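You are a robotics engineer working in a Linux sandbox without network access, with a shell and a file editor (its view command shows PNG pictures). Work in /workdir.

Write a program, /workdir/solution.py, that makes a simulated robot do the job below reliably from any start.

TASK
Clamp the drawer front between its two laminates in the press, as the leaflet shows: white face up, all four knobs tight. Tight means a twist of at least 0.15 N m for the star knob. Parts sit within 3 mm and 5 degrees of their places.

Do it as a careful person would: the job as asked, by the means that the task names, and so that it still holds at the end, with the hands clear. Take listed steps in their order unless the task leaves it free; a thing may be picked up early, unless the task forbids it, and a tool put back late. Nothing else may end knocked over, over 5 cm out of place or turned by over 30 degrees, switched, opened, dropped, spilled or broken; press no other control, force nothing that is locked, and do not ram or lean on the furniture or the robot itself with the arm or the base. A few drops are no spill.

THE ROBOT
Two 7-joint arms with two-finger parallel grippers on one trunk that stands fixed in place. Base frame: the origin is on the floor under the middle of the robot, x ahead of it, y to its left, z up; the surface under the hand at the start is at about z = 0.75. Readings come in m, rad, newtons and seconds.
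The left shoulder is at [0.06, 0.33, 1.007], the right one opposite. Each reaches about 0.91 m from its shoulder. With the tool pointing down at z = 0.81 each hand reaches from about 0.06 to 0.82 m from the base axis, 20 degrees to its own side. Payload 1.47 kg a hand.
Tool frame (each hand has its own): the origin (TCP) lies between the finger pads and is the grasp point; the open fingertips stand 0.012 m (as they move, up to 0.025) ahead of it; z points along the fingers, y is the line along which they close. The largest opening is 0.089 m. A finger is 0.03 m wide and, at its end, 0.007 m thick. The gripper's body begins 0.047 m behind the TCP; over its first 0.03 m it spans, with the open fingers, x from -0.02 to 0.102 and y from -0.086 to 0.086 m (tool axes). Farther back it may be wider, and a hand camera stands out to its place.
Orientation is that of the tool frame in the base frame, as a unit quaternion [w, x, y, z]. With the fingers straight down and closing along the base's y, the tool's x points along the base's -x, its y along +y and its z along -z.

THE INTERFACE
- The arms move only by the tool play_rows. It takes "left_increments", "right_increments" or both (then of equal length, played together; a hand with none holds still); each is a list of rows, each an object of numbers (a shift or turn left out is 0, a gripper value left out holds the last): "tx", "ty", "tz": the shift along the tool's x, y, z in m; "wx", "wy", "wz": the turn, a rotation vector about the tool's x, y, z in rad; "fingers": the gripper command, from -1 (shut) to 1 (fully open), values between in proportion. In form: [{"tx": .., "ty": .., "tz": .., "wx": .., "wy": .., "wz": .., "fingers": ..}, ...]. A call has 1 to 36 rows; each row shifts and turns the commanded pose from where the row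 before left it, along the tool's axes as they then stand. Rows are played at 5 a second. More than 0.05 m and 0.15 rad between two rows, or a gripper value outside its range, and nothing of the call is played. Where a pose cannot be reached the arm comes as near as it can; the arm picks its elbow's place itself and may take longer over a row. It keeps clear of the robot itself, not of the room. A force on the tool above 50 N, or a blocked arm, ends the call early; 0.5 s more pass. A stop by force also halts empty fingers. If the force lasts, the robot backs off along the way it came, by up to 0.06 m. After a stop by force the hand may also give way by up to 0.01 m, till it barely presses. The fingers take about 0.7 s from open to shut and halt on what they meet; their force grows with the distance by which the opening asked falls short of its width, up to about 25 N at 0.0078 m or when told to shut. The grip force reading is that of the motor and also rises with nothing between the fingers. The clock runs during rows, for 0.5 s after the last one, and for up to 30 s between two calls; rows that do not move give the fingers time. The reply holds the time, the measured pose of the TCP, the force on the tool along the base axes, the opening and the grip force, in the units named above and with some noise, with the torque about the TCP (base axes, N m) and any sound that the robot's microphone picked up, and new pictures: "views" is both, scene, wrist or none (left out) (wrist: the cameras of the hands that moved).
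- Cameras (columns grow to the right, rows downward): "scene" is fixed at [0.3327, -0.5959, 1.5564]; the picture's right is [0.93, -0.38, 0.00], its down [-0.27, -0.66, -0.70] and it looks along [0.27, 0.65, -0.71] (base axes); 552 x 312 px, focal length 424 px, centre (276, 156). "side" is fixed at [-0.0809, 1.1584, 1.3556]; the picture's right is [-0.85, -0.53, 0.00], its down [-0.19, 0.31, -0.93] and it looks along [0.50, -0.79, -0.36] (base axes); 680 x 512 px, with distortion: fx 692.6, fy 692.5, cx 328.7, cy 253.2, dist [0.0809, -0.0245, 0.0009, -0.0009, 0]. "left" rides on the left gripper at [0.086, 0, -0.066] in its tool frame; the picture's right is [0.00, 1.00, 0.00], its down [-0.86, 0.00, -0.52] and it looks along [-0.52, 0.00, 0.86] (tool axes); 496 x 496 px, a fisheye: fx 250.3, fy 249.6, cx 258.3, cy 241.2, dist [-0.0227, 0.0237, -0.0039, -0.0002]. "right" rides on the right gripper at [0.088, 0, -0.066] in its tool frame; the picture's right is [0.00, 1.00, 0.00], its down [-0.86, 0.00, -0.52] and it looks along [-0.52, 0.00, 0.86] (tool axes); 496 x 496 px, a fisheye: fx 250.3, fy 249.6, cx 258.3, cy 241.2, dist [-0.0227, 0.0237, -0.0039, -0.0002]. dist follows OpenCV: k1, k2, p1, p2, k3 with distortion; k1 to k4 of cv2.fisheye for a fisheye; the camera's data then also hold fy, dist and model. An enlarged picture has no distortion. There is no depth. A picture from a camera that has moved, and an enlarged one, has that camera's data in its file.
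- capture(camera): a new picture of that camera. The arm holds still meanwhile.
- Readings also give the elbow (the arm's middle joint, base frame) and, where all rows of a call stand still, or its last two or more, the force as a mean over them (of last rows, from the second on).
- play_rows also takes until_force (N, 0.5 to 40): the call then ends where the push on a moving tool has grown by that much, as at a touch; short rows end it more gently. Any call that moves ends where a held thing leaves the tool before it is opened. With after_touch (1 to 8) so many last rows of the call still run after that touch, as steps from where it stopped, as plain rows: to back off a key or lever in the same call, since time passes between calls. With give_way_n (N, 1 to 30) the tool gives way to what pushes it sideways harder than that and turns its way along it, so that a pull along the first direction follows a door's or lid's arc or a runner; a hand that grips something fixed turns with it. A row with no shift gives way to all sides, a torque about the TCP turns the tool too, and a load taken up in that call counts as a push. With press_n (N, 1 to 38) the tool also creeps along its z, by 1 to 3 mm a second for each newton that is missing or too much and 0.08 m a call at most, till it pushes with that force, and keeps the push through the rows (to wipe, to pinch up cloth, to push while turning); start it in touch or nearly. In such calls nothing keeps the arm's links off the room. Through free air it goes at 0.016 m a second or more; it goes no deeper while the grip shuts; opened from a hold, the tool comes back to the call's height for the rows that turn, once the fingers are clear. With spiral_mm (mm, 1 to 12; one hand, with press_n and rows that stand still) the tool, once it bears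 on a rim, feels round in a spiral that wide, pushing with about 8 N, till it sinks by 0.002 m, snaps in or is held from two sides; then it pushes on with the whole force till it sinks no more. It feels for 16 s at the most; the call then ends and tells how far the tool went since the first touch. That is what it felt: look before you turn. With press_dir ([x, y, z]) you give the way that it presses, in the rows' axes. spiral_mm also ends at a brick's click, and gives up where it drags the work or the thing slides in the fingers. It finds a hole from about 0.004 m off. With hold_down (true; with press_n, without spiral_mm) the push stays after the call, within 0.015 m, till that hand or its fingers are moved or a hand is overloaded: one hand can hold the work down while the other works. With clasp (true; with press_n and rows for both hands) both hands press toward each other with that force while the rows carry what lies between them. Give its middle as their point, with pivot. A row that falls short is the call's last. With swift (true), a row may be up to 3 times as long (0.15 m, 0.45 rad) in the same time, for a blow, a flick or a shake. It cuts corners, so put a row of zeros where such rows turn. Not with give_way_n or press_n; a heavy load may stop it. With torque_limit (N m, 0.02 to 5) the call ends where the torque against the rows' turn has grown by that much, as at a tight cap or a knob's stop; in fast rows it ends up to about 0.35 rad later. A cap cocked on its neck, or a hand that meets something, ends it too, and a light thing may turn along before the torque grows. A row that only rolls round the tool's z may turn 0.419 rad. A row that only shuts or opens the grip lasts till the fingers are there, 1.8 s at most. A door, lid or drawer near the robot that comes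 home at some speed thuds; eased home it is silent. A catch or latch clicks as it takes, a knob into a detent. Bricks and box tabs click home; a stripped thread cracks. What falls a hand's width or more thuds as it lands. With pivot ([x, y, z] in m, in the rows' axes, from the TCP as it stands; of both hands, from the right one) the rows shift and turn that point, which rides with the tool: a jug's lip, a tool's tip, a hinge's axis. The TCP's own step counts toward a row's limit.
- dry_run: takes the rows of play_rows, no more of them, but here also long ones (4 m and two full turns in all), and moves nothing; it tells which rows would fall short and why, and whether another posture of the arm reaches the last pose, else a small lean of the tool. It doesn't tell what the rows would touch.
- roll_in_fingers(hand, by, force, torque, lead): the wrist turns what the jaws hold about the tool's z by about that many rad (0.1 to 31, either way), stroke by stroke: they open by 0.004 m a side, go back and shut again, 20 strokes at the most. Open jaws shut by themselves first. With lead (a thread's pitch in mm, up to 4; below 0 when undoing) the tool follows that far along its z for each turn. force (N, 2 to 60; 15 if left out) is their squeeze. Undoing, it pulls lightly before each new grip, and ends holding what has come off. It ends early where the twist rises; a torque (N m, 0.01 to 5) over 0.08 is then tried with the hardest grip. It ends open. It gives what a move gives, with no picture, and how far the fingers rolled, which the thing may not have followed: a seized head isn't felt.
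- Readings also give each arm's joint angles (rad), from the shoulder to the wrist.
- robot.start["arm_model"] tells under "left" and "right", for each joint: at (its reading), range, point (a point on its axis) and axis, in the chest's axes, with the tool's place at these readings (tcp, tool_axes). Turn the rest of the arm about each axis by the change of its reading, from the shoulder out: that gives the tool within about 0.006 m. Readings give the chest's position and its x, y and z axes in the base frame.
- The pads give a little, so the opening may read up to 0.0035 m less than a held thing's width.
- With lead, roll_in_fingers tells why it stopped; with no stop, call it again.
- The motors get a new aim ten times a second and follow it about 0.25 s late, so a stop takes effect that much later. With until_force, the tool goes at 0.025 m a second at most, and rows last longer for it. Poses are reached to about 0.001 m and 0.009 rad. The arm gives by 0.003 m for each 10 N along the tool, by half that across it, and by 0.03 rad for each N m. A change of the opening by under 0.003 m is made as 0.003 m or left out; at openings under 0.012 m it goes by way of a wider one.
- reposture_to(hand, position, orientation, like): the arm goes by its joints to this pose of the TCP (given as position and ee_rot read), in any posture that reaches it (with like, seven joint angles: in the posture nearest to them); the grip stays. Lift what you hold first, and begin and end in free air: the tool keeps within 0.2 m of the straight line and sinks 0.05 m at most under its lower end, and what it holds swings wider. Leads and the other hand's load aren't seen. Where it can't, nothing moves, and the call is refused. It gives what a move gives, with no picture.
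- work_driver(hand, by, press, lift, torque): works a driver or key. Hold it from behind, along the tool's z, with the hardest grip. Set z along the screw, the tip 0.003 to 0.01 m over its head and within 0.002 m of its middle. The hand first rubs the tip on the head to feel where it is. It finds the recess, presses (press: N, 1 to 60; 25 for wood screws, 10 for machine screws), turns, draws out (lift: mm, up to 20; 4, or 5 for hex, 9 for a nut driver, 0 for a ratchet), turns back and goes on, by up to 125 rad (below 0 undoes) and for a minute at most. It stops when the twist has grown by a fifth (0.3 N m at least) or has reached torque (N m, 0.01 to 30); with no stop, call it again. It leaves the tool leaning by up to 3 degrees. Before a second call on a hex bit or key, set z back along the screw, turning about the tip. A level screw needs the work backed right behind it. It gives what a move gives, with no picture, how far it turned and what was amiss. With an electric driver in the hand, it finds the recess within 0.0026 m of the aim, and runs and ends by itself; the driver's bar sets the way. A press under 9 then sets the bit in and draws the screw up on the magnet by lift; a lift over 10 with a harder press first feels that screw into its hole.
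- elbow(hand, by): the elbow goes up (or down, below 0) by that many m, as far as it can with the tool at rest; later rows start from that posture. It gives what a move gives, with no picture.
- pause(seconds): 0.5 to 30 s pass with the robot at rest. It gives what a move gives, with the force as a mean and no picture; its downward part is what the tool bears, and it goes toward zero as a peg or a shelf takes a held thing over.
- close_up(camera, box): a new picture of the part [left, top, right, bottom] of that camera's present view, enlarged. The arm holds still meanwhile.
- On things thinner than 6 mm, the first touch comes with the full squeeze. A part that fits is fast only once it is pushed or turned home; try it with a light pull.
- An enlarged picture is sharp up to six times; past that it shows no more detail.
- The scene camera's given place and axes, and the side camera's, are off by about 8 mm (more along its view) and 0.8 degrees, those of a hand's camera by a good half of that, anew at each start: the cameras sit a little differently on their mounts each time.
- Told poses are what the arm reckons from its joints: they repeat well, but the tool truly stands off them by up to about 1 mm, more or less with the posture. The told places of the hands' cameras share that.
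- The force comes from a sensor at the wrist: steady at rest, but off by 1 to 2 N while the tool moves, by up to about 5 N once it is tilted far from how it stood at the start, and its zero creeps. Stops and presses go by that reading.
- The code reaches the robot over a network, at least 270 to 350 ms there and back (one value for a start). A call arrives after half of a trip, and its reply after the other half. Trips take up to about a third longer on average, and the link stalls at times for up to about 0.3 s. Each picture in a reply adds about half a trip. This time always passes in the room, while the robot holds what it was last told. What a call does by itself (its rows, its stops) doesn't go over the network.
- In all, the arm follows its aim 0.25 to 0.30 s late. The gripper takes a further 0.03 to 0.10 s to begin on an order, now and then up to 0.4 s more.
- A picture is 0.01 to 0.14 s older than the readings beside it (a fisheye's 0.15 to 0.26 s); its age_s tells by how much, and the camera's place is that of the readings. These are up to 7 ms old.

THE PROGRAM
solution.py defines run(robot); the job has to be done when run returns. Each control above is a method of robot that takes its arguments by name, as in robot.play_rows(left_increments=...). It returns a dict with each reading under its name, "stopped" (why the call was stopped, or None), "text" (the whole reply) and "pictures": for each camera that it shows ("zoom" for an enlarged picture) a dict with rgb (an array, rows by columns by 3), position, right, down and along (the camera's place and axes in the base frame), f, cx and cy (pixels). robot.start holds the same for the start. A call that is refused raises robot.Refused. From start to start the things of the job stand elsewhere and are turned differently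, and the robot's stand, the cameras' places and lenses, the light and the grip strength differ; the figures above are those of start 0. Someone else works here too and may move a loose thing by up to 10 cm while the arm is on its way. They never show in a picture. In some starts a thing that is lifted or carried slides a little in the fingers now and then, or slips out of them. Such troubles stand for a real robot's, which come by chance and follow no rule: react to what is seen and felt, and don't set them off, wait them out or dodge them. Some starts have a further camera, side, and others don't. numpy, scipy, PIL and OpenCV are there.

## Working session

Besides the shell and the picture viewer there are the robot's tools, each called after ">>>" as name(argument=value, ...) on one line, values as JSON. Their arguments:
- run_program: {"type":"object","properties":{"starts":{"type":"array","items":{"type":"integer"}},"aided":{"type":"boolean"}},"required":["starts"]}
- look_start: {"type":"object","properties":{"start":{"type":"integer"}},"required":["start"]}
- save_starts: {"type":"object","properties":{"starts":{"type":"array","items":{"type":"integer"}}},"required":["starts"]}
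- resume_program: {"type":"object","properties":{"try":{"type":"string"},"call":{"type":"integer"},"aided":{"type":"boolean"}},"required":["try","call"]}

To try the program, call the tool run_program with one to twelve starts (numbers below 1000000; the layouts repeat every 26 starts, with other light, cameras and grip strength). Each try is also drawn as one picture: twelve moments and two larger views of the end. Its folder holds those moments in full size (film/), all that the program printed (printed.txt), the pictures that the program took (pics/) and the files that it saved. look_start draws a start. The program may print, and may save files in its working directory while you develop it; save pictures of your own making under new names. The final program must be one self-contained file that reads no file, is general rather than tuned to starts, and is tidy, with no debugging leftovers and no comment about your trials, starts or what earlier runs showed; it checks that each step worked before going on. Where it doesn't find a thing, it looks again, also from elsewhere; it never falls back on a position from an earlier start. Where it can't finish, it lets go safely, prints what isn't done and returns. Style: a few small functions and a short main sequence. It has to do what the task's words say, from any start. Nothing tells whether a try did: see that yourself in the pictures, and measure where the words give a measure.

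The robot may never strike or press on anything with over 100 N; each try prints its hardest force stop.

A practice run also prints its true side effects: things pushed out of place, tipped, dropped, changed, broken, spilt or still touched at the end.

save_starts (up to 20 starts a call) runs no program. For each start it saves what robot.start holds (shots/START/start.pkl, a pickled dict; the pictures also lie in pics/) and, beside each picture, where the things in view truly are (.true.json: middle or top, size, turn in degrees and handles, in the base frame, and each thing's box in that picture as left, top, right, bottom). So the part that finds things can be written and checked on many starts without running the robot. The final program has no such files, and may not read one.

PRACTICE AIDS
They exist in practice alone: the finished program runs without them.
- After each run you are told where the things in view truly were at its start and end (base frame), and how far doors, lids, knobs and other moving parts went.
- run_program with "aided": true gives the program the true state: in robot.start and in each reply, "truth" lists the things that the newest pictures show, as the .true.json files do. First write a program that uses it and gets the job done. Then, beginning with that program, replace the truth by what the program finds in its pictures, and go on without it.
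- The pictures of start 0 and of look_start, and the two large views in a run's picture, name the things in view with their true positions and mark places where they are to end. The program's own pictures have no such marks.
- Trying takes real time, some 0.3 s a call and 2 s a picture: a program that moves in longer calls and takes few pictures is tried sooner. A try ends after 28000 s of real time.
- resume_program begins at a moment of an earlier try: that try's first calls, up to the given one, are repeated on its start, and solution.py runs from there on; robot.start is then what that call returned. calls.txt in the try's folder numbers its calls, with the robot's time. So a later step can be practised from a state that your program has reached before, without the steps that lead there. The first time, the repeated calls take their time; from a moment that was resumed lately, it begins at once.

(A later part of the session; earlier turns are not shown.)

>>> run_program(starts=[140,141,142,143,144,145,146,147,148,149,150,151])

```text
start 140: the program ran to its end; ended at 1422 s after 622 calls; force stops 0; side effects: none; picture: runs/037_start140/film.png
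truly, at the start (base frame, m): brown backing laminate middle [0.605, 0.375, 0.779], turned 0.0 degrees; plywood drawer front middle [0.605, 0.461, 0.785], turned 0.0 degrees; white face laminate middle [0.605, 0.547, 0.779], turned 0.0 degrees; red pressing block middle [0.605, 0.055, 0.787], turned 0.0 degrees; clamping bar middle [0.605, -0.017, 0.777], turned 0.0 degrees; clamping bar middle [0.605, -0.071, 0.777], turned 0.0 degrees; steel spacer middle [0.464, -0.116, 0.755], turned 63.0 degrees; steel spacer middle [0.626, -0.152, 0.773], turned 167.0 degrees; steel spacer middle [0.733, -0.057, 0.773], turned 128.0 degrees; steel spacer middle [0.568, -0.154, 0.773], turned -65.0 degrees; star knob middle [0.725, 0.32, 0.779], turned -90.0 degrees; star knob middle [0.725, 0.25, 0.779], turned -90.0 degrees; star knob middle [0.725, 0.18, 0.779], turned -90.0 degrees; star knob middle [0.725, 0.11, 0.779], turned -90.0 degrees; laminate chip middle [0.39, -0.065, 0.751], turned -30.0 degrees; laminate press middle [0.595, 0.215, 0.823], turned -90.0 degrees
truly, at the end (base frame, m): brown backing laminate middle [0.595, 0.215, 0.8], turned -90.0 degrees; plywood drawer front middle [0.595, 0.214, 0.808], turned -90.0 degrees; white face laminate middle [0.595, 0.215, 0.816], turned -90.0 degrees; red pressing block middle [0.595, 0.215, 0.826], turned -90.0 degrees; clamping bar middle [0.594, 0.169, 0.844], turned 0.0 degrees; clamping bar middle [0.595, 0.259, 0.844], turned -1.0 degrees; steel spacer middle [0.642, 0.169, 0.858], turned 53.0 degrees; steel spacer middle [0.547, 0.169, 0.858], turned -158.0 degrees; steel spacer middle [0.546, 0.259, 0.858], turned 157.0 degrees; steel spacer middle [0.643, 0.259, 0.858], turned -23.0 degrees; star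 knob middle [0.643, 0.169, 0.874], turned -179.0 degrees; star knob middle [0.643, 0.259, 0.874], turned 87.0 degrees; star knob middle [0.547, 0.17, 0.874], turned -107.0 degrees; star knob middle [0.547, 0.26, 0.874], turned -150.0 degrees; used sanding disc middle [0.535, 0.705, 0.851], turned -90.0 degrees; grinder pad middle [0.535, 0.705, 0.844], turned to 0.0 degrees (shut 0.0, open 360.0)
truly, parts that move: grinder pad turns from 0 (shut) to 360 (open) degrees: 0 at the start, 0 to 0 on the way, 0 at the end
The press is loaded and all four knobs are tight.

start 141: the program ran to its end; ended at 1401 s after 627 calls; force stops 0; side effects: none; picture: runs/037_start141/film.png
truly, at the start (base frame, m): brown backing laminate middle [0.605, 0.375, 0.779], turned 0.0 degrees; plywood drawer front middle [0.605, 0.461, 0.785], turned 0.0 degrees; white face laminate middle [0.605, 0.547, 0.779], turned 0.0 degrees; red pressing block middle [0.605, 0.055, 0.787], turned 0.0 degrees; clamping bar middle [0.605, -0.017, 0.777], turned 0.0 degrees; clamping bar middle [0.734, -0.128, 0.777], turned -88.0 degrees; steel spacer middle [0.556, -0.178, 0.755], turned 29.0 degrees; steel spacer middle [0.742, -0.032, 0.773], turned -139.0 degrees; steel spacer middle [0.664, -0.127, 0.773], turned -42.0 degrees; steel spacer middle [0.778, -0.087, 0.773], turned -174.0 degrees; star knob middle [0.725, 0.32, 0.779], turned -90.0 degrees; star knob middle [0.725, 0.25, 0.779], turned -90.0 degrees; star knob middle [0.71, 0.184, 0.779], turned 36.0 degrees; star knob middle [0.725, 0.11, 0.779], turned -90.0 degrees; laminate press middle [0.595, 0.215, 0.823], turned -90.0 degrees; laminate chip middle [0.39, -0.065, 0.751], turned -30.0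 degrees
truly, at the end (base frame, m): brown backing laminate middle [0.595, 0.214, 0.8], turned -90.0 degrees; plywood drawer front middle [0.595, 0.214, 0.808], turned -90.0 degrees; white face laminate middle [0.594, 0.214, 0.816], turned -90.0 degrees; red pressing block middle [0.594, 0.215, 0.826], turned -90.0 degrees; clamping bar middle [0.594, 0.259, 0.844], turned -1.0 degrees; clamping bar middle [0.594, 0.17, 0.844], turned 180.0 degrees; steel spacer middle [0.547, 0.169, 0.858], turned 157.0 degrees; steel spacer middle [0.546, 0.259, 0.858], turned -114.0 degrees; steel spacer middle [0.643, 0.259, 0.858], turned -22.0 degrees; steel spacer middle [0.643, 0.169, 0.858], turned -173.0 degrees; star knob middle [0.643, 0.169, 0.874], turned 146.0 degrees; star knob middle [0.643, 0.259, 0.874], turned 34.0 degrees; star knob middle [0.547, 0.17, 0.874], turned 36.0 degrees; star knob middle [0.547, 0.26, 0.874], turned -145.0 degrees; used sanding disc middle [0.535, 0.705, 0.851], turned -90.0 degrees; grinder pad middle [0.535, 0.705, 0.844], turned to 0.0 degrees (shut 0.0, open 360.0)
truly, parts that move: grinder pad turns from 0 (shut) to 360 (open) degrees: 0 at the start, 0 to 0 on the way, 0 at the end
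Trying again: the right arm was stopped: stopped in row 9 (right hand): the held thing left the tool; the commanded pose is now the measured one.
Trying again: the fingers didn't get the spacer.
The press is loaded and all four knobs are tight.

start 142: the program ran to its end; ended at 1257 s after 546 calls; force stops 0; side effects: none; picture: runs/037_start142/film.png
truly, at the start (base frame, m): brown backing laminate middle [0.605, 0.375, 0.779], turned 0.0 degrees; plywood drawer front middle [0.605, 0.461, 0.785], turned 0.0 degrees; white face laminate middle [0.605, 0.547, 0.779], turned 0.0 degrees; red pressing block middle [0.605, 0.055, 0.787], turned 0.0 degrees; clamping bar middle [0.605, -0.017, 0.777], turned 0.0 degrees; clamping bar middle [0.661, -0.088, 0.777], turned 6.0 degrees; steel spacer middle [0.516, -0.08, 0.773], turned 95.0 degrees; steel spacer middle [0.752, -0.068, 0.773], turned -151.0 degrees; steel spacer middle [0.621, -0.19, 0.755], turned -36.0 degrees; steel spacer middle [0.797, -0.078, 0.773], turned -44.0 degrees; star knob middle [0.725, 0.32, 0.779], turned -90.0 degrees; star knob middle [0.725, 0.25, 0.779], turned -90.0 degrees; star knob middle [0.725, 0.18, 0.779], turned -90.0 degrees; star knob middle [0.725, 0.11, 0.779], turned -90.0 degrees; laminate chip middle [0.39, -0.065, 0.751], turned -30.0 degrees; laminate press middle [0.595, 0.215, 0.823], turned -90.0 degrees
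truly, at the end (base frame, m): brown backing laminate middle [0.595, 0.215, 0.8], turned -90.0 degrees; plywood drawer front middle [0.595, 0.215, 0.808], turned -90.0 degrees; white face laminate middle [0.594, 0.214, 0.816], turned -90.0 degrees; red pressing block middle [0.595, 0.215, 0.826], turned -90.0 degrees; clamping bar middle [0.595, 0.169, 0.844], turned 0.0 degrees; clamping bar middle [0.595, 0.259, 0.844], turned -1.0 degrees; steel spacer middle [0.642, 0.169, 0.858], turned 129.0 degrees; steel spacer middle [0.547, 0.169, 0.858], turned -120.0 degrees; steel spacer middle [0.644, 0.259, 0.858], turned 38.0 degrees; steel spacer middle [0.547, 0.26, 0.858], turned -24.0 degrees; star knob middle [0.643, 0.17, 0.874], turned 177.0 degrees; star knob middle [0.643, 0.259, 0.874], turned 135.0 degrees; star knob middle [0.547, 0.17, 0.874], turned -24.0 degrees; star knob middle [0.547, 0.26, 0.874], turned -140.0 degrees; used sanding disc middle [0.535, 0.705, 0.851], turned -90.0 degrees; grinder pad middle [0.535, 0.705, 0.844], turned to 0.0 degrees (shut 0.0, open 360.0)
truly, parts that move: grinder pad turns from 0 (shut) to 360 (open) degrees: 0 at the start, 0 to 0 on the way, 0 at the end
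The press is loaded and all four knobs are tight.

start 143: the program ran to its end; ended at 1257 s after 577 calls; force stops 0; side effects: none; picture: runs/037_start143/film.png
truly, at the start (base frame, m): brown backing laminate middle [0.605, 0.275, 0.779], turned 0.0 degrees; plywood drawer front middle [0.605, 0.361, 0.785], turned 0.0 degrees; white face laminate middle [0.605, 0.447, 0.779], turned 0.0 degrees; red pressing block middle [0.605, -0.045, 0.787], turned 0.0 degrees; clamping bar middle [0.605, -0.117, 0.777], turned 0.0 degrees; clamping bar middle [0.605, -0.171, 0.777], turned 0.0 degrees; steel spacer middle [0.434, -0.267, 0.755], turned 7.0 degrees; steel spacer middle [0.736, -0.245, 0.773], turned 30.0 degrees; steel spacer middle [0.749, -0.178, 0.773], turned -64.0 degrees; steel spacer middle [0.676, -0.286, 0.755], turned -20.0 degrees; star knob middle [0.725, 0.22, 0.779], turned -90.0 degrees; star knob middle [0.725, 0.15, 0.779], turned -90.0 degrees; star knob middle [0.725, 0.08, 0.779], turned -90.0 degrees; star knob middle [0.725, 0.01, 0.779], turned -90.0 degrees; laminate press middle [0.595, 0.115, 0.823], turned -90.0 degrees; press kit board middle [0.72, 0.115, 0.764], turned -90.0 degrees
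truly, at the end (base frame, m): brown backing laminate middle [0.595, 0.114, 0.8], turned -90.0 degrees; plywood drawer front middle [0.596, 0.114, 0.808], turned -90.0 degrees; white face laminate middle [0.595, 0.115, 0.816], turned -90.0 degrees; red pressing block middle [0.595, 0.115, 0.826], turned -90.0 degrees; clamping bar middle [0.595, 0.069, 0.844], turned 1.0 degrees; clamping bar middle [0.594, 0.16, 0.844], turned 0.0 degrees; steel spacer middle [0.642, 0.069, 0.858], turned 22.0 degrees; steel spacer middle [0.547, 0.07, 0.858], turned 67.0 degrees; steel spacer middle [0.547, 0.159, 0.858], turned -33.0 degrees; steel spacer middle [0.644, 0.159, 0.858], turned 112.0 degrees; star knob middle [0.643, 0.069, 0.874], turned -76.0 degrees; star knob middle [0.643, 0.159, 0.874], turned 32.0 degrees; star knob middle [0.547, 0.16, 0.874], turned 178.0 degrees; star knob middle [0.547, 0.07, 0.874], turned 157.0 degrees; used sanding disc middle [0.535, 0.605, 0.851], turned -90.0 degrees; grinder pad middle [0.535, 0.605, 0.844], turned to 0.0 degrees (shut 0.0, open 360.0)
truly, parts that move: grinder pad turns from 0 (shut) to 360 (open) degrees: 0 at the start, 0 to 0 on the way, 0 at the end
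The press is loaded and all four knobs are tight.

start 144: the program ran to its end; ended at 1391 s after 591 calls; force stops 0; side effects: none; picture: runs/037_start144/film.png
truly, at the start (base frame, m): brown backing laminate middle [0.605, 0.175, 0.779], turned 0.0 degrees; plywood drawer front middle [0.605, 0.261, 0.785], turned 0.0 degrees; white face laminate middle [0.605, 0.347, 0.779], turned 0.0 degrees; red pressing block middle [0.605, -0.145, 0.787], turned 0.0 degrees; clamping bar middle [0.605, -0.217, 0.777], turned 0.0 degrees; clamping bar middle [0.641, -0.315, 0.777], turned 97.0 degrees; steel spacer middle [0.507, -0.389, 0.755], turned 173.0 degrees; steel spacer middle [0.795, -0.274, 0.773], turned -3.0 degrees; steel spacer middle [0.727, -0.267, 0.773], turned -81.0 degrees; steel spacer middle [0.744, -0.308, 0.773], turned 109.0 degrees; star knob middle [0.725, 0.12, 0.779], turned -90.0 degrees; star knob middle [0.725, 0.05, 0.779], turned -90.0 degrees; star knob middle [0.725, -0.02, 0.779], turned -90.0 degrees; star knob middle [0.725, -0.09, 0.779], turned -90.0 degrees; laminate press middle [0.595, 0.015, 0.823], turned -90.0 degrees; laminate chip middle [0.39, -0.265, 0.751], turned -30.0 degrees
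truly, at the end (base frame, m): brown backing laminate middle [0.595, 0.014, 0.8], turned -90.0 degrees; plywood drawer front middle [0.595, 0.014, 0.808], turned -90.0 degrees; white face laminate middle [0.595, 0.015, 0.816], turned -90.0 degrees; red pressing block middle [0.595, 0.014, 0.826], turned 90.0 degrees; clamping bar middle [0.595, 0.058, 0.844], turned 0.0 degrees; clamping bar middle [0.596, -0.032, 0.844], turned 180.0 degrees; steel spacer middle [0.643, 0.059, 0.858], turned -82.0 degrees; steel spacer middle [0.547, 0.058, 0.857], turned 39.0 degrees; steel spacer middle [0.643, -0.031, 0.858], turned -49.0 degrees; steel spacer middle [0.547, -0.031, 0.857], turned -174.0 degrees; star knob middle [0.643, 0.059, 0.874], turned -90.0 degrees; star knob middle [0.547, -0.03, 0.873], turned 81.0 degrees; star knob middle [0.547, 0.059, 0.873], turned 158.0 degrees; star knob middle [0.643, -0.031, 0.874], turned -176.0 degrees; used sanding disc middle [0.535, 0.505, 0.851], turned -90.0 degrees; grinder pad middle [0.535, 0.505, 0.844], turned to 0.0 degrees (shut 0.0, open 360.0)
truly, parts that move: grinder pad turns from 0 (shut) to 360 (open) degrees: 0 at the start, 0 to 0 on the way, 0 at the end
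The press is loaded and all four knobs are tight.

start 145: the program ran to its end; ended at 1416 s after 639 calls; force stops 0; side effects: none; picture: runs/037_start145/film.png
truly, at the start (base frame, m): brown backing laminate middle [0.605, 0.275, 0.779], turned 0.0 degrees; plywood drawer front middle [0.605, 0.361, 0.785], turned 0.0 degrees; white face laminate middle [0.605, 0.447, 0.779], turned 0.0 degrees; red pressing block middle [0.605, -0.045, 0.787], turned 0.0 degrees; clamping bar middle [0.605, -0.117, 0.777], turned 0.0 degrees; clamping bar middle [0.605, -0.171, 0.777], turned 0.0 degrees; steel spacer middle [0.447, -0.19, 0.755], turned 21.0 degrees; steel spacer middle [0.58, -0.23, 0.773], turned -90.0 degrees; steel spacer middle [0.747, -0.213, 0.773], turned 77.0 degrees; steel spacer middle [0.711, -0.171, 0.773], turned -31.0 degrees; star knob middle [0.725, 0.22, 0.779], turned -90.0 degrees; star knob middle [0.725, 0.15, 0.779], turned -90.0 degrees; star knob middle [0.725, 0.08, 0.779], turned -90.0 degrees; star knob middle [0.725, 0.01, 0.779], turned -90.0 degrees; laminate chip middle [0.39, -0.165, 0.751], turned -30.0 degrees; laminate press middle [0.595, 0.115, 0.823], turned -90.0 degrees
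truly, at the end (base frame, m): brown backing laminate middle [0.595, 0.114, 0.8], turned -91.0 degrees; plywood drawer front middle [0.595, 0.114, 0.808], turned -90.0 degrees; white face laminate middle [0.595, 0.114, 0.816], turned -90.0 degrees; red pressing block middle [0.594, 0.114, 0.826], turned -90.0 degrees; clamping bar middle [0.594, 0.07, 0.844], turned 0.0 degrees; clamping bar middle [0.594, 0.159, 0.844], turned -1.0 degrees; steel spacer middle [0.643, 0.069, 0.858], turned 37.0 degrees; steel spacer middle [0.643, 0.159, 0.858], turned -61.0 degrees; steel spacer middle [0.546, 0.16, 0.858], turned 111.0 degrees; steel spacer middle [0.547, 0.07, 0.858], turned -2.0 degrees; star knob middle [0.643, 0.069, 0.874], turned -46.0 degrees; star knob middle [0.643, 0.159, 0.874], turned 75.0 degrees; star knob middle [0.547, 0.07, 0.874], turned 149.0 degrees; star knob middle [0.547, 0.16, 0.874], turned -118.0 degrees; used sanding disc middle [0.535, 0.605, 0.851], turned -90.0 degrees; grinder pad middle [0.535, 0.605, 0.844], turned to 0.0 degrees (shut 0.0, open 360.0)
truly, parts that move: grinder pad turns from 0 (shut) to 360 (open) degrees: 0 at the start, 0 to 0 on the way, 0 at the end
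Trying again: the left arm was stopped: stopped in row 4 (left hand): the held thing left the tool; the commanded pose is now the measured one.
Trying again: the fingers didn't get the spacer.
Trying again: the left arm was stopped: stopped in row 7 (left hand): the held thing left the tool; the commanded pose is now the measured one.
Trying again: the knob needs another grasp.
The press is loaded and all four knobs are tight.

start 146: the program ran to its end; ended at 1354 s after 588 calls; force stops 0; side effects: none; picture: runs/037_start146/film.png
truly, at the start (base frame, m): brown backing laminate middle [0.605, 0.275, 0.779], turned 0.0 degrees; plywood drawer front middle [0.605, 0.361, 0.785], turned 0.0 degrees; white face laminate middle [0.605, 0.447, 0.779], turned 0.0 degrees; red pressing block middle [0.605, -0.045, 0.787], turned 0.0 degrees; clamping bar middle [0.605, -0.117, 0.777], turned 0.0 degrees; clamping bar middle [0.7, -0.169, 0.777], turned 16.0 degrees; steel spacer middle [0.56, -0.285, 0.755], turned -77.0 degrees; steel spacer middle [0.574, -0.175, 0.773], turned 133.0 degrees; steel spacer middle [0.738, -0.253, 0.773], turned 106.0 degrees; steel spacer middle [0.779, -0.255, 0.773], turned -112.0 degrees; star knob middle [0.725, 0.22, 0.779], turned -90.0 degrees; star knob middle [0.725, 0.15, 0.779], turned -90.0 degrees; star knob middle [0.725, 0.08, 0.779], turned -90.0 degrees; star knob middle [0.725, 0.01, 0.779], turned -90.0 degrees; laminate press middle [0.595, 0.115, 0.823], turned -90.0 degrees; laminate chip middle [0.39, -0.165, 0.751], turned -30.0 degrees
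truly, at the end (base frame, m): brown backing laminate middle [0.596, 0.115, 0.8], turned -90.0 degrees; plywood drawer front middle [0.595, 0.114, 0.808], turned -90.0 degrees; white face laminate middle [0.595, 0.114, 0.816], turned -90.0 degrees; red pressing block middle [0.595, 0.114, 0.826], turned -90.0 degrees; clamping bar middle [0.595, 0.07, 0.844], turned 0.0 degrees; clamping bar middle [0.594, 0.16, 0.844], turned 0.0 degrees; steel spacer middle [0.644, 0.159, 0.858], turned 69.0 degrees; steel spacer middle [0.643, 0.07, 0.858], turned 144.0 degrees; steel spacer middle [0.548, 0.069, 0.858], turned 156.0 degrees; steel spacer middle [0.547, 0.159, 0.858], turned -66.0 degrees; star knob middle [0.643, 0.069, 0.874], turned -79.0 degrees; star knob middle [0.643, 0.159, 0.874], turned 38.0 degrees; star knob middle [0.547, 0.07, 0.874], turned 134.0 degrees; star knob middle [0.547, 0.16, 0.874], turned -150.0 degrees; used sanding disc middle [0.535, 0.605, 0.851], turned -90.0 degrees; grinder pad middle [0.535, 0.605, 0.844], turned to 0.0 degrees (shut 0.0, open 360.0)
truly, parts that move: grinder pad turns from 0 (shut) to 360 (open) degrees: 0 at the start, 0 to 0 on the way, 0 at the end
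The press is loaded and all four knobs are tight.

start 147: the program ran to its end; ended at 1832 s after 737 calls; force stops 0; side effects: none; picture: runs/037_start147/film.png
truly, at the start (base frame, m): brown backing laminate middle [0.605, 0.175, 0.779], turned 0.0 degrees; plywood drawer front middle [0.605, 0.261, 0.785], turned 0.0 degrees; white face laminate middle [0.605, 0.347, 0.779], turned 0.0 degrees; red pressing block middle [0.605, -0.145, 0.787], turned 0.0 degrees; clamping bar middle [0.674, -0.208, 0.777], turned 6.0 degrees; clamping bar middle [0.605, -0.271, 0.777], turned 0.0 degrees; steel spacer middle [0.46, -0.278, 0.76], turned -73.0 degrees; steel spacer middle [0.623, -0.342, 0.773], turned -177.0 degrees; steel spacer middle [0.712, -0.254, 0.773], turned 80.0 degrees; steel spacer middle [0.768, -0.23, 0.773], turned 132.0 degrees; star knob middle [0.725, 0.12, 0.779], turned -90.0 degrees; star knob middle [0.725, 0.05, 0.779], turned -90.0 degrees; star knob middle [0.725, -0.02, 0.779], turned -90.0 degrees; star knob middle [0.725, -0.09, 0.779], turned -90.0 degrees; laminate chip middle [0.39, -0.265, 0.751], turned -30.0 degrees; laminate press middle [0.595, 0.015, 0.823], turned -90.0 degrees
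truly, at the end (base frame, m): brown backing laminate middle [0.594, 0.014, 0.8], turned -90.0 degrees; plywood drawer front middle [0.595, 0.013, 0.808], turned -90.0 degrees; white face laminate middle [0.595, 0.014, 0.816], turned -90.0 degrees; red pressing block middle [0.594, 0.014, 0.826], turned 90.0 degrees; clamping bar middle [0.594, -0.03, 0.844], turned 0.0 degrees; clamping bar middle [0.594, 0.058, 0.844], turned 0.0 degrees; steel spacer middle [0.643, -0.03, 0.858], turned -38.0 degrees; steel spacer middle [0.642, 0.06, 0.858], turned -126.0 degrees; steel spacer middle [0.547, -0.031, 0.858], turned 96.0 degrees; steel spacer middle [0.546, 0.059, 0.858], turned -157.0 degrees; star knob middle [0.643, 0.059, 0.874], turned 166.0 degrees; star knob middle [0.547, -0.031, 0.874], turned 170.0 degrees; star knob middle [0.547, 0.059, 0.874], turned -146.0 degrees; star knob middle [0.643, -0.031, 0.874], turned -121.0 degrees; used sanding disc middle [0.535, 0.505, 0.851], turned -90.0 degrees; grinder pad middle [0.535, 0.505, 0.844], turned to 0.0 degrees (shut 0.0, open 360.0)
truly, parts that move: grinder pad turns from 0 (shut) to 360 (open) degrees: 0 at the start, 0 to 0 on the way, 0 at the end
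Trying again: the fingers didn't get the spacer.
The press is loaded and all four knobs are tight.

start 148: the program ran to its end; ended at 1318 s after 574 calls; force stops 0; side effects: none; picture: runs/037_start148/film.png
truly, at the start (base frame, m): brown backing laminate middle [0.605, 0.325, 0.779], turned 0.0 degrees; plywood drawer front middle [0.605, 0.411, 0.785], turned 0.0 degrees; white face laminate middle [0.605, 0.497, 0.779], turned 0.0 degrees; red pressing block middle [0.605, 0.005, 0.787], turned 0.0 degrees; clamping bar middle [0.605, -0.067, 0.777], turned 0.0 degrees; clamping bar middle [0.753, -0.124, 0.777], turned -116.0 degrees; steel spacer middle [0.478, -0.228, 0.755], turned -122.0 degrees; steel spacer middle [0.603, -0.106, 0.773], turned 102.0 degrees; steel spacer middle [0.589, -0.147, 0.773], turned -95.0 degrees; steel spacer middle [0.674, -0.11, 0.773], turned -124.0 degrees; star knob middle [0.725, 0.27, 0.779], turned -90.0 degrees; star knob middle [0.725, 0.2, 0.779], turned -90.0 degrees; star knob middle [0.725, 0.13, 0.779], turned -90.0 degrees; star knob middle [0.725, 0.06, 0.779], turned -90.0 degrees; laminate chip middle [0.39, -0.115, 0.751], turned -30.0 degrees; laminate press middle [0.595, 0.165, 0.823], turned -90.0 degrees
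truly, at the end (base frame, m): brown backing laminate middle [0.595, 0.164, 0.8], turned -90.0 degrees; plywood drawer front middle [0.595, 0.164, 0.808], turned -90.0 degrees; white face laminate middle [0.595, 0.164, 0.816], turned -90.0 degrees; red pressing block middle [0.595, 0.164, 0.826], turned -90.0 degrees; clamping bar middle [0.595, 0.118, 0.844], turned 0.0 degrees; clamping bar middle [0.595, 0.209, 0.844], turned 180.0 degrees; steel spacer middle [0.547, 0.119, 0.858], turned -159.0 degrees; steel spacer middle [0.547, 0.209, 0.858], turned 108.0 degrees; steel spacer middle [0.643, 0.118, 0.858], turned -66.0 degrees; steel spacer middle [0.643, 0.209, 0.858], turned -110.0 degrees; star knob middle [0.643, 0.119, 0.874], turned -166.0 degrees; star knob middle [0.643, 0.209, 0.874], turned -165.0 degrees; star knob middle [0.547, 0.21, 0.874], turned -173.0 degrees; star knob middle [0.547, 0.12, 0.874], turned 131.0 degrees; used sanding disc middle [0.535, 0.655, 0.851], turned -90.0 degrees; grinder pad middle [0.535, 0.655, 0.844], turned to 0.0 degrees (shut 0.0, open 360.0)
truly, parts that move: grinder pad turns from 0 (shut) to 360 (open) degrees: 0 at the start, 0 to 0 on the way, 0 at the end
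The press is loaded and all four knobs are tight.

start 149: the program ran to its end; ended at 1421 s after 630 calls; force stops 0; side effects: none; picture: runs/037_start149/film.png
truly, at the start (base frame, m): brown backing laminate middle [0.605, 0.275, 0.779], turned 0.0 degrees; plywood drawer front middle [0.605, 0.361, 0.785], turned 0.0 degrees; white face laminate middle [0.605, 0.447, 0.779], turned 0.0 degrees; red pressing block middle [0.605, -0.045, 0.787], turned 0.0 degrees; clamping bar middle [0.605, -0.117, 0.777], turned 0.0 degrees; clamping bar middle [0.631, -0.175, 0.777], turned -3.0 degrees; steel spacer middle [0.446, -0.184, 0.755], turned 12.0 degrees; steel spacer middle [0.775, -0.237, 0.773], turned 107.0 degrees; steel spacer middle [0.728, -0.124, 0.773], turned -136.0 degrees; steel spacer middle [0.784, -0.148, 0.773], turned -140.0 degrees; star knob middle [0.725, 0.22, 0.779], turned -90.0 degrees; star knob middle [0.725, 0.15, 0.779], turned -90.0 degrees; star knob middle [0.725, 0.08, 0.779], turned -90.0 degrees; star knob middle [0.725, 0.01, 0.779], turned -90.0 degrees; laminate chip middle [0.39, -0.165, 0.751], turned -30.0 degrees; laminate press middle [0.595, 0.115, 0.823], turned -90.0 degrees
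truly, at the end (base frame, m): brown backing laminate middle [0.595, 0.114, 0.8], turned -90.0 degrees; plywood drawer front middle [0.595, 0.114, 0.808], turned -90.0 degrees; white face laminate middle [0.595, 0.115, 0.816], turned -91.0 degrees; red pressing block middle [0.595, 0.115, 0.826], turned -90.0 degrees; clamping bar middle [0.595, 0.069, 0.844], turned 0.0 degrees; clamping bar middle [0.594, 0.16, 0.844], turned 0.0 degrees; steel spacer middle [0.643, 0.069, 0.858], turned -3.0 degrees; steel spacer middle [0.547, 0.07, 0.858], turned 157.0 degrees; steel spacer middle [0.643, 0.16, 0.858], turned -113.0 degrees; steel spacer middle [0.548, 0.16, 0.858], turned -109.0 degrees; star knob middle [0.643, 0.07, 0.874], turned -75.0 degrees; star knob middle [0.643, 0.16, 0.874], turned 51.0 degrees; star knob middle [0.547, 0.07, 0.874], turned -167.0 degrees; star knob middle [0.547, 0.16, 0.874], turned -136.0 degrees; used sanding disc middle [0.535, 0.605, 0.851], turned -90.0 degrees; grinder pad middle [0.535, 0.605, 0.844], turned to 0.0 degrees (shut 0.0, open 360.0)
truly, parts that move: grinder pad turns from 0 (shut) to 360 (open) degrees: 0 at the start, 0 to 0 on the way, 0 at the end
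Trying again: the left arm was stopped: stopped in row 6 (left hand): the held thing left the tool; the commanded pose is now the measured one.
Trying again: the left arm was stopped: stopped in row 15 (left hand): the held thing left the tool; the commanded pose is now the measured one.
Trying again: the left arm was stopped: stopped in row 4 (left hand): the held thing left the tool; the commanded pose is now the measured one.
Trying again: the knob needs another grasp.
The press is loaded and all four knobs are tight.

start 150: the program ran to its end; ended at 1302 s after 602 calls; force stops 0; side effects: none; picture: runs/037_start150/film.png
truly, at the start (base frame, m): brown backing laminate middle [0.605, 0.275, 0.779], turned 0.0 degrees; plywood drawer front middle [0.605, 0.361, 0.785], turned 0.0 degrees; white face laminate middle [0.605, 0.447, 0.779], turned 0.0 degrees; red pressing block middle [0.605, -0.045, 0.787], turned 0.0 degrees; clamping bar middle [0.605, -0.117, 0.777], turned 0.0 degrees; clamping bar middle [0.782, -0.227, 0.777], turned 131.0 degrees; steel spacer middle [0.486, -0.249, 0.773], turned 27.0 degrees; steel spacer middle [0.71, -0.131, 0.773], turned -71.0 degrees; steel spacer middle [0.604, -0.195, 0.773], turned 33.0 degrees; steel spacer middle [0.656, -0.213, 0.773], turned 32.0 degrees; star knob middle [0.725, 0.22, 0.779], turned -90.0 degrees; star knob middle [0.725, 0.15, 0.779], turned -90.0 degrees; star knob middle [0.725, 0.08, 0.779], turned -90.0 degrees; star knob middle [0.725, 0.01, 0.779], turned -90.0 degrees; laminate chip middle [0.39, -0.165, 0.751], turned -30.0 degrees; laminate press middle [0.595, 0.115, 0.823], turned -90.0 degrees
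truly, at the end (base frame, m): brown backing laminate middle [0.595, 0.115, 0.8], turned -91.0 degrees; plywood drawer front middle [0.595, 0.115, 0.808], turned -90.0 degrees; white face laminate middle [0.595, 0.114, 0.816], turned -90.0 degrees; red pressing block middle [0.595, 0.114, 0.826], turned -91.0 degrees; clamping bar middle [0.594, 0.071, 0.844], turned 0.0 degrees; clamping bar middle [0.595, 0.161, 0.844], turned 180.0 degrees; steel spacer middle [0.548, 0.07, 0.858], turned 60.0 degrees; steel spacer middle [0.547, 0.16, 0.858], turned -24.0 degrees; steel spacer middle [0.643, 0.07, 0.858], turned 52.0 degrees; steel spacer middle [0.643, 0.16, 0.858], turned 68.0 degrees; star knob middle [0.643, 0.069, 0.874], turned -149.0 degrees; star knob middle [0.643, 0.159, 0.874], turned -6.0 degrees; star knob middle [0.547, 0.07, 0.874], turned -120.0 degrees; star knob middle [0.547, 0.16, 0.874], turned -151.0 degrees; used sanding disc middle [0.535, 0.605, 0.851], turned -90.0 degrees; grinder pad middle [0.535, 0.605, 0.844], turned to 0.0 degrees (shut 0.0, open 360.0)
truly, parts that move: grinder pad turns from 0 (shut) to 360 (open) degrees: 0 at the start, 0 to 0 on the way, 0 at the end
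Trying again: the fingers didn't get the spacer.
Trying again: the knob needs another grasp.
The press is loaded and all four knobs are tight.

start 151: the program ran to its end; ended at 1468 s after 613 calls; force stops 0; side effects: none; picture: runs/037_start151/film.png
truly, at the start (base frame, m): brown backing laminate middle [0.605, 0.325, 0.779], turned 0.0 degrees; plywood drawer front middle [0.605, 0.411, 0.785], turned 0.0 degrees; white face laminate middle [0.605, 0.497, 0.779], turned 0.0 degrees; red pressing block middle [0.605, 0.005, 0.787], turned 0.0 degrees; clamping bar middle [0.605, -0.067, 0.777], turned 0.0 degrees; clamping bar middle [0.738, -0.094, 0.777], turned -84.0 degrees; steel spacer middle [0.458, -0.196, 0.755], turned -71.0 degrees; steel spacer middle [0.599, -0.145, 0.773], turned 167.0 degrees; steel spacer middle [0.656, -0.221, 0.76], turned -9.0 degrees; steel spacer middle [0.673, -0.203, 0.773], turned -109.0 degrees; star knob middle [0.725, 0.27, 0.779], turned -90.0 degrees; star knob middle [0.725, 0.2, 0.779], turned -90.0 degrees; star knob middle [0.725, 0.13, 0.779], turned -90.0 degrees; star knob middle [0.705, 0.073, 0.779], turned 7.0 degrees; laminate chip middle [0.39, -0.115, 0.751], turned -30.0 degrees; laminate press middle [0.595, 0.165, 0.823], turned -90.0 degrees
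truly, at the end (base frame, m): brown backing laminate middle [0.595, 0.165, 0.8], turned -90.0 degrees; plywood drawer front middle [0.594, 0.165, 0.808], turned -90.0 degrees; white face laminate middle [0.595, 0.165, 0.816], turned -90.0 degrees; red pressing block middle [0.594, 0.164, 0.826], turned -90.0 degrees; clamping bar middle [0.594, 0.119, 0.844], turned 0.0 degrees; clamping bar middle [0.594, 0.209, 0.844], turned 180.0 degrees; steel spacer middle [0.547, 0.12, 0.858], turned -23.0 degrees; steel spacer middle [0.643, 0.209, 0.858], turned -174.0 degrees; steel spacer middle [0.642, 0.12, 0.858], turned 92.0 degrees; steel spacer middle [0.548, 0.21, 0.858], turned -96.0 degrees; star knob middle [0.643, 0.12, 0.874], turned 149.0 degrees; star knob middle [0.643, 0.21, 0.874], turned -165.0 degrees; star knob middle [0.547, 0.12, 0.874], turned 128.0 degrees; star knob middle [0.547, 0.21, 0.874], turned 89.0 degrees; used sanding disc middle [0.535, 0.655, 0.851], turned -90.0 degrees; grinder pad middle [0.535, 0.655, 0.844], turned to 0.0 degrees (shut 0.0, open 360.0)
truly, parts that move: grinder pad turns from 0 (shut) to 360 (open) degrees: 0 at the start, 0 to 0 on the way, 0 at the end
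The press is loaded and all four knobs are tight.
```

View /workdir/runs/037_start147/film.png

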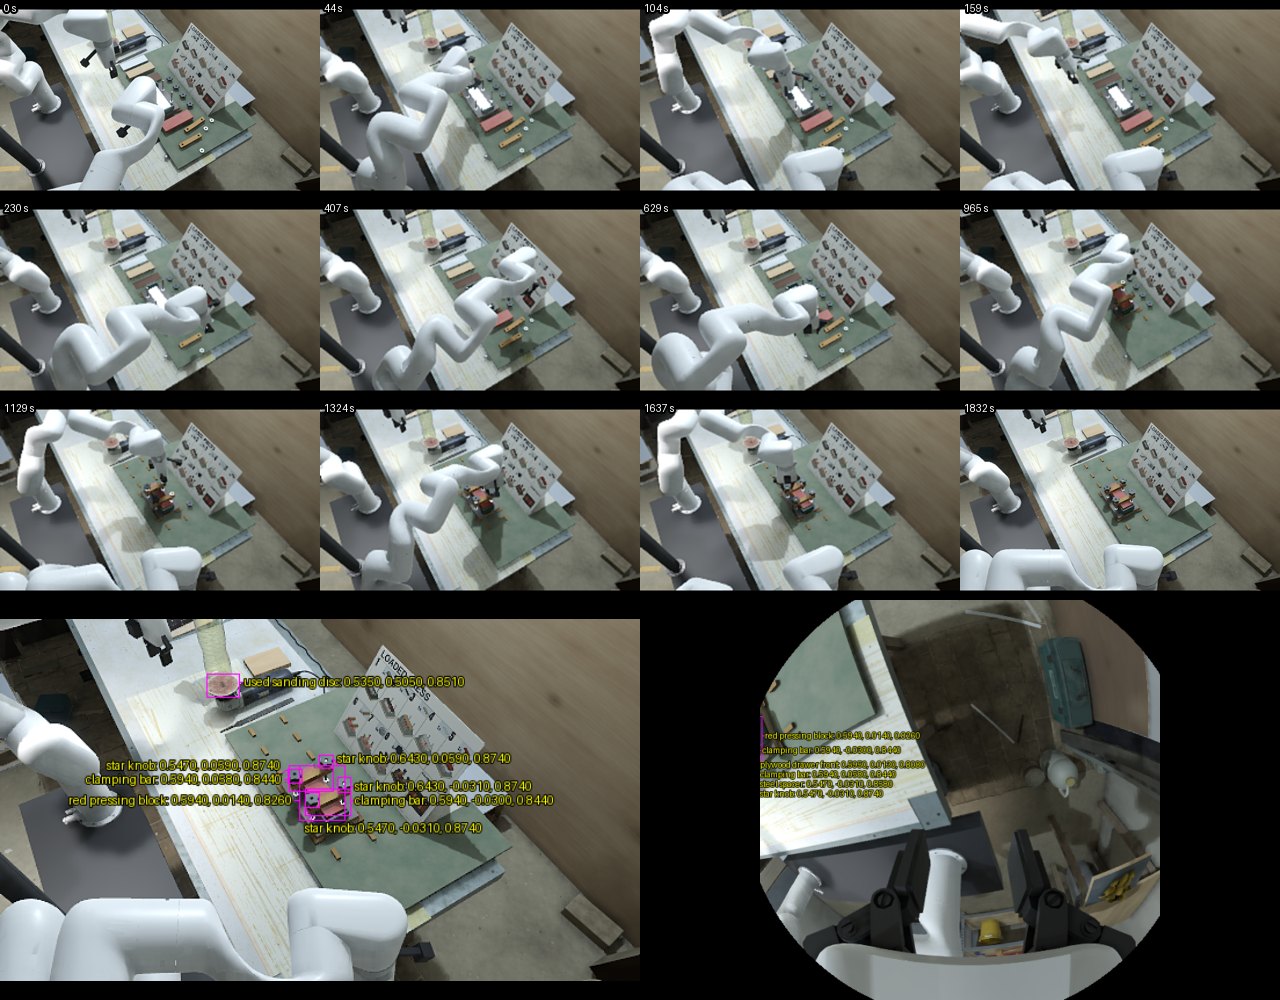

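```bash
cd /workdir; cp solution.py final_037.py; ls runs/037_start147 runs/037_start147/film; ls runs/037_start147/pics | wc -l; ls runs/037_start147/pics | head; cat runs/037_start147/pics/$(ls runs/037_start147/pics | grep json | sed -n 10p)
```

```text
runs/037_start147:
calls.txt
film
film.png
pics
printed.txt
solution.py

runs/037_start147/film:
00_0s.png
01_44s.png
02_104s.png
03_159s.png
04_230s.png
05_407s.png
06_629s.png
07_965s.png
08_1129s.png
09_1324s.png
10_1637s.png
11_1832s.png
300
000_left.json
000_left.png
000_right.json
000_right.png
000_scene.json
000_scene.png
000_side.json
000_side.png
009_zoom.json
009_zoom.png
{"position": [0.5879, 0.0178, 1.0277], "right": [-0.4919, -0.8707, -0.0001], "down": [-0.7915, 0.447, 0.4167], "along": [-0.3628, 0.205, -0.9091], "f": 298.8, "cx": 247.3, "cy": 449.2, "age_s": 0.25}
```

```bash
cd /workdir; for r in runs/03[35]_*; do grep -B5 -A6 "didn't get" $r/log.txt 2>/dev/null| grep -v "unfold\|settle" | cut -c1-200 | sed "s|^|${r:5} |"; done
```

```text
033_start103    fit verified v32 brown laminate 0.89 [ 1.1 -0.1  2.7 -0.3  0.1  0.1] (0.6049 0.2754 0.7807 y0.1 p0.1 r-0.3) 
033_start103 PLAN t231 brown laminate [0.    0.    0.032] left (0.6049 0.2754 0.7807 y0.1 p0.0 r0.0) tool (0.6119 0.2754 0.7995 y0.1 p0.0 r180.0) direct True True [-0.007  0.     0.018]
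033_start103    det look_again v35 brown laminate ['0.75(0.6056 0.2746 0.7807 y-0.1 ']
033_start103    lower pick left -0.9 xy [ 0.  -0.7] [-0.2, 0.1, -0.2] 0.0688 
033_start103 PRINT Trying again: the fingers didn't get the brown laminate.
033_start103    search hunt t252 v36 brown laminate [0.613 0.274 0.799] ['0.76(0.6039 0.2812 0.7780 y0.5 p0.0 r0.0)']
033_start103    fit verified v37 brown laminate 0.89 [ 1.3 -0.5  3.  -0.3  0.1  0. ] (0.6052 0.2807 0.7810 y0.5 p0.1 r-0.3) 
033_start103 PLAN t268 brown laminate [0.    0.    0.032] left (0.6052 0.2807 0.7810 y0.5 p0.0 r0.0) tool (0.6052 0.2807 0.7955 y0.5 p0.0 r180.0) direct True False [-0.     0.     0.014]
033_start103    det look_again v40 brown laminate ['0.71(0.6059 0.2799 0.7810 y0.4 p']
033_start103 --
033_start103    fit verified v55 white laminate 0.93 [ 0.9 -0.1  2.8  0.1  0.1 -0. ] (0.6049 0.4471 0.7808 y0.0 p0.1 r0.1) 
033_start103 PLAN t380 white laminate [0.     0.     0.0485] left (0.6049 0.4471 0.7808 y0.0 p0.0 r0.0) tool (0.6119 0.4471 0.7996 y0.0 p0.0 r180.0) direct True True [-0.007  0.     0.018]
033_start103    det look_again v58 white laminate ['0.89(0.6051 0.4469 0.7808 y0.0 p']
033_start103    lower pick left -1.0 xy [-0.4 -0. ] [0.1, 0.1, -0.2] 0.0688 
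033_start103 PRINT Trying again: the fingers didn't get the white laminate.
033_start103    search hunt t402 v59 white laminate [0.612 0.448 0.799] ['0.90(0.6053 0.4552 0.7780 y0.6 p0.0 r0.0)']
033_start103    fit verified v60 white laminate 0.93 [ 1.   0.2  3.2  0.   0.2 -0. ] (0.6063 0.4554 0.7812 y0.5 p0.2 r0.0) 
033_start103 PLAN t418 white laminate [0.     0.     0.0485] left (0.6063 0.4554 0.7812 y0.5 p0.0 r0.0) tool (0.6063 0.4554 0.8000 y0.5 p0.0 r180.0) direct True True [0.    0.    0.018]
033_start103    det look_again v63 white laminate ['0.89(0.6066 0.4549 0.7812 y0.6 p']
033_start103    lower pick left 0.3 xy [-0.7  0.8] [0.1, 0.0, -0.2] 0.0688 
033_start103 PRINT Trying again: the fingers didn't get the white laminate.
033_start103    search hunt t443 v64 white laminate [0.607 0.456 0.802] ['0.90(0.6055 0.4559 0.7780 y0.6 p0.0 r0.0)']
033_start103    fit verified v65 white laminate 0.92 [ 1.4 -0.   3.   0.1  0.1 -0. ] (0.6069 0.4559 0.7810 y0.5 p0.1 r0.1) 
033_start103 PLAN t459 white laminate [0.     0.     0.0485] left (0.6069 0.4559 0.7810 y0.5 p0.0 r0.0) tool (0.6139 0.4560 0.7998 y0.5 p0.0 r180.0) direct True True [-0.007  0.     0.018]
033_start103    det look_again v68 white laminate ['0.89(0.6072 0.4558 0.7810 y0.5 p']
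033_start103    lower pick left 0.4 xy [0.2 0.4] [0.2, -0.2, -0.1] 0.0688 
033_start103 PRINT Trying again: the fingers didn't get the white laminate.
033_start103    search hunt t483 v69 white laminate [0.615 0.456 0.802] ['0.89(0.6061 0.4566 0.7780 y0.6 p0.0 r0.0)']
033_start103    fit verified v70 white laminate 0.92 [ 1.   0.   3.   0.1  0.2 -0. ] (0.6071 0.4566 0.7810 y0.6 p0.2 r0.1) 
033_start103 PLAN t499 white laminate [0.     0.     0.0485] left (0.6071 0.4566 0.7810 y0.6 p0.0 r0.0) tool (0.6001 0.4566 0.7998 y0.6 p0.0 r180.0) direct True True [0.007 0.    0.018]
033_start103    det look_again v73 white laminate ['0.89(0.6073 0.4561 0.7810 y0.6 p']
033_start103    lower pick left -0.2 xy [0.4 0.4] [0.2, 0.0, -0.2] 0.0688 
033_start103 PRINT Trying again: the fingers didn't get the white laminate.
033_start103    search hunt t521 v74 white laminate [0.601 0.456 0.799] ['0.88(0.6057 0.4603 0.7780 y0.5 p0.0 r0.0)']
033_start103    fit verified v75 white laminate 0.91 [ 1.5  0.1  2.9  0.2  0.3 -0.1] (0.6072 0.4604 0.7809 y0.4 p0.3 r0.2) 
033_start103 PLAN t536 white laminate [0.     0.     0.0485] left (0.6072 0.4604 0.7809 y0.4 p0.0 r0.0) tool (0.6072 0.4604 0.7997 y0.4 p0.0 r180.0) direct True True [0.    0.    0.018]
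033_start103    det look_again v78 white laminate ['0.68(0.6072 0.4600 0.7809 y0.5 p']
033_start103    lower pick left 0.6 xy [ 0.2 -0.3] [0.2, 0.1, 0.1] 0.0688 
033_start103 PRINT Trying again: the fingers didn't get the white laminate.
033_start103    search hunt t560 v79 white laminate [0.608 0.46  0.802] ['0.88(0.6063 0.4612 0.7780 y0.4 p0.0 r0.0)']
033_start103    fit verified v80 white laminate 0.91 [ 1.2 -0.1  2.9  0.1  0.2 -0.1] (0.6075 0.4611 0.7809 y0.4 p0.2 r0.1) 
033_start103 PLAN t576 white laminate [0.     0.     0.0485] left (0.6075 0.4611 0.7809 y0.4 p0.0 r0.0) tool (0.6145 0.4611 0.7997 y0.4 p0.0 r180.0) direct True True [-0.007  0.     0.018]
033_start103    det look_again v83 white laminate ['0.69(0.6078 0.4609 0.7809 y0.5 p']
033_start103    lower pick left 0.3 xy [ 0.4 -0.3] [0.2, 0.6, -0.4] 0.0688 
033_start103 PRINT Trying again: the fingers didn't get the white laminate.
033_start103    search hunt t601 v84 white laminate [0.615 0.46  0.8  ] []
033_start103    search hunt t622 v87 white laminate [0.615 0.46  0.8  ] ['0.72(0.6102 0.5069 0.7656 y1.6 p0.6 r-17.0)']
033_start103    fit verified v88 white laminate 0.88 [-0.6 -0.2  0.3  0.6 -0.2 -0. ] (0.6096 0.5068 0.7660 y1.6 p0.4 r-16.3) 
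033_start103 NO PLAN white laminate ['(0.6096 0.5068 0.7660 y1.6 p0.4 r-16.3)']
033_start121    fit verified v116 spacer 0.74 [-0.2  0.4  0.6 -1.9 -0.8  1.1] (0.4214 -0.1151 0.7506 y1.1 p-0.8 r-1.9) 
033_start121 PLAN t963 spacer [ 0.048 -0.045  0.086] right (0.4214 -0.1151 0.7500 y1.1 p0.0 r0.0) tool (0.4214 -0.1151 0.7765 y31.1 p0.0 r180.0) direct True True [0.    0.    0.022]
033_start121    det look_again v119 spacer ['0.69(0.4209 -0.1155 0.7500 y0.2 ']
033_start121    lower pick left 0.2 xy [-0.   0.3] [-0.3, 0.0, -0.8] 0.0349 
033_start121 PRINT Trying again: the fingers didn't get the spacer.
033_start121    search hunt t986 v120 spacer [ 0.421 -0.115  0.777] ['0.70(0.4317 -0.1650 0.7500 y0.0 p0.0 r0.0)']
033_start121    fit verified v121 spacer 0.74 [-0.1 -0.3  0.7 -1.9 -0.1  0.1] (0.4316 -0.1654 0.7507 y0.2 p-0.1 r-1.9) 
033_start121 PLAN t999 spacer [ 0.048 -0.045  0.086] right (0.4316 -0.1654 0.7500 y0.2 p0.0 r0.0) tool (0.4316 -0.1654 0.7765 y30.2 p0.0 r180.0) direct True True [0.    0.    0.022]
033_start121    det look_again v124 spacer ['0.72(0.4307 -0.1657 0.7500 y0.2 ']
033_start121    lower pick left -0.3 xy [0.4 0.2] [-0.3, 0.1, -0.8] 0.0352 
033_start123 FITTED 5 bar t385
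033_start123 PLAN t385 bar [ 0.    -0.045  0.068] right (0.6050 -0.1168 0.7680 y0.0 p0.0 r0.0) tool (0.6050 -0.1168 0.7970 y0.0 p0.0 r180.0) direct True True [0.   0.   0.02]
033_start123    det look_again v54 bar ['0.79(0.6047 -0.1165 0.7680 y-0.0']
033_start123    lower pick left -0.1 xy [-0.2 -0.2] [-0.3, 0.7, -0.8] 0.0361 
033_start123 PRINT Trying again: the fingers didn't get the bar.
033_start123    search hunt t406 v55 bar [ 0.605 -0.117  0.797] ['0.76(0.5415 -0.1783 0.7680 y175.3 p0.0 r0.0)']
033_start123    fit verified v56 bar 0.87 [-0.2  0.4  0.3  0.3  0.1  0. ] (0.5417 -0.1786 0.7683 y175.3 p0.1 r0.3) 
033_start123 PLAN t421 bar [ 0.    -0.045  0.068] right (0.5417 -0.1786 0.7680 y175.3 p0.0 r0.0) tool (0.5417 -0.1786 0.7970 y-4.7 p0.0 r180.0) direct True True [-0.    0.    0.02]
033_start123    det look_again v59 bar ['0.74(0.5415 -0.1780 0.7680 y175.']
035_start132 PLAN t804 spacer [-0.048 -0.045  0.086] right (0.7119 -0.1676 0.7680 y0.1 p0.0 r0.0) tool (0.7119 -0.1676 0.7945 y15.1 p0.0 r180.0) direct True True [-0.     0.     0.022]
035_start132    det look_again v73 spacer ['0.89(0.7115 -0.1680 0.7680 y-0.2']
035_start132    lower pick left 0.0 xy [0.3 0.1] [-0.1, 0.5, -0.1] 0.0356 
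035_start132 PRINT Trying again: the fingers didn't get the spacer.
035_start132    search hunt t835 v74 spacer [ 0.712 -0.168  0.795] ['0.87(0.6192 -0.2152 0.7680 y-0.2 p0.0 r0.0)', '0.79(0.8056 -0.1982 0.7680 y-0.3 p0.0 r0.0)']
035_start132    fit verified v75 spacer 0.83 [-0.2 -0.5  1.  -3.   1.   0.4] (0.8054 -0.1987 0.7690 y0.0 p1.0 r-3.0) 
035_start132 PLAN t850 spacer [-0.048 -0.045  0.086] right (0.8054 -0.1987 0.7680 y0.0 p0.0 r0.0) tool (0.8045 -0.1989 0.7983 y15.0 p-21.8 r180.0) direct True True [-0.009  0.     0.024]
035_start132    det look_again v78 spacer ['0.84(0.8057 -0.1983 0.7680 y0.0 ']
035_start132    lower pick left -0.5 xy [ 0.1 -0.1] [-0.2, 0.5, 0.0] 0.0348 
```

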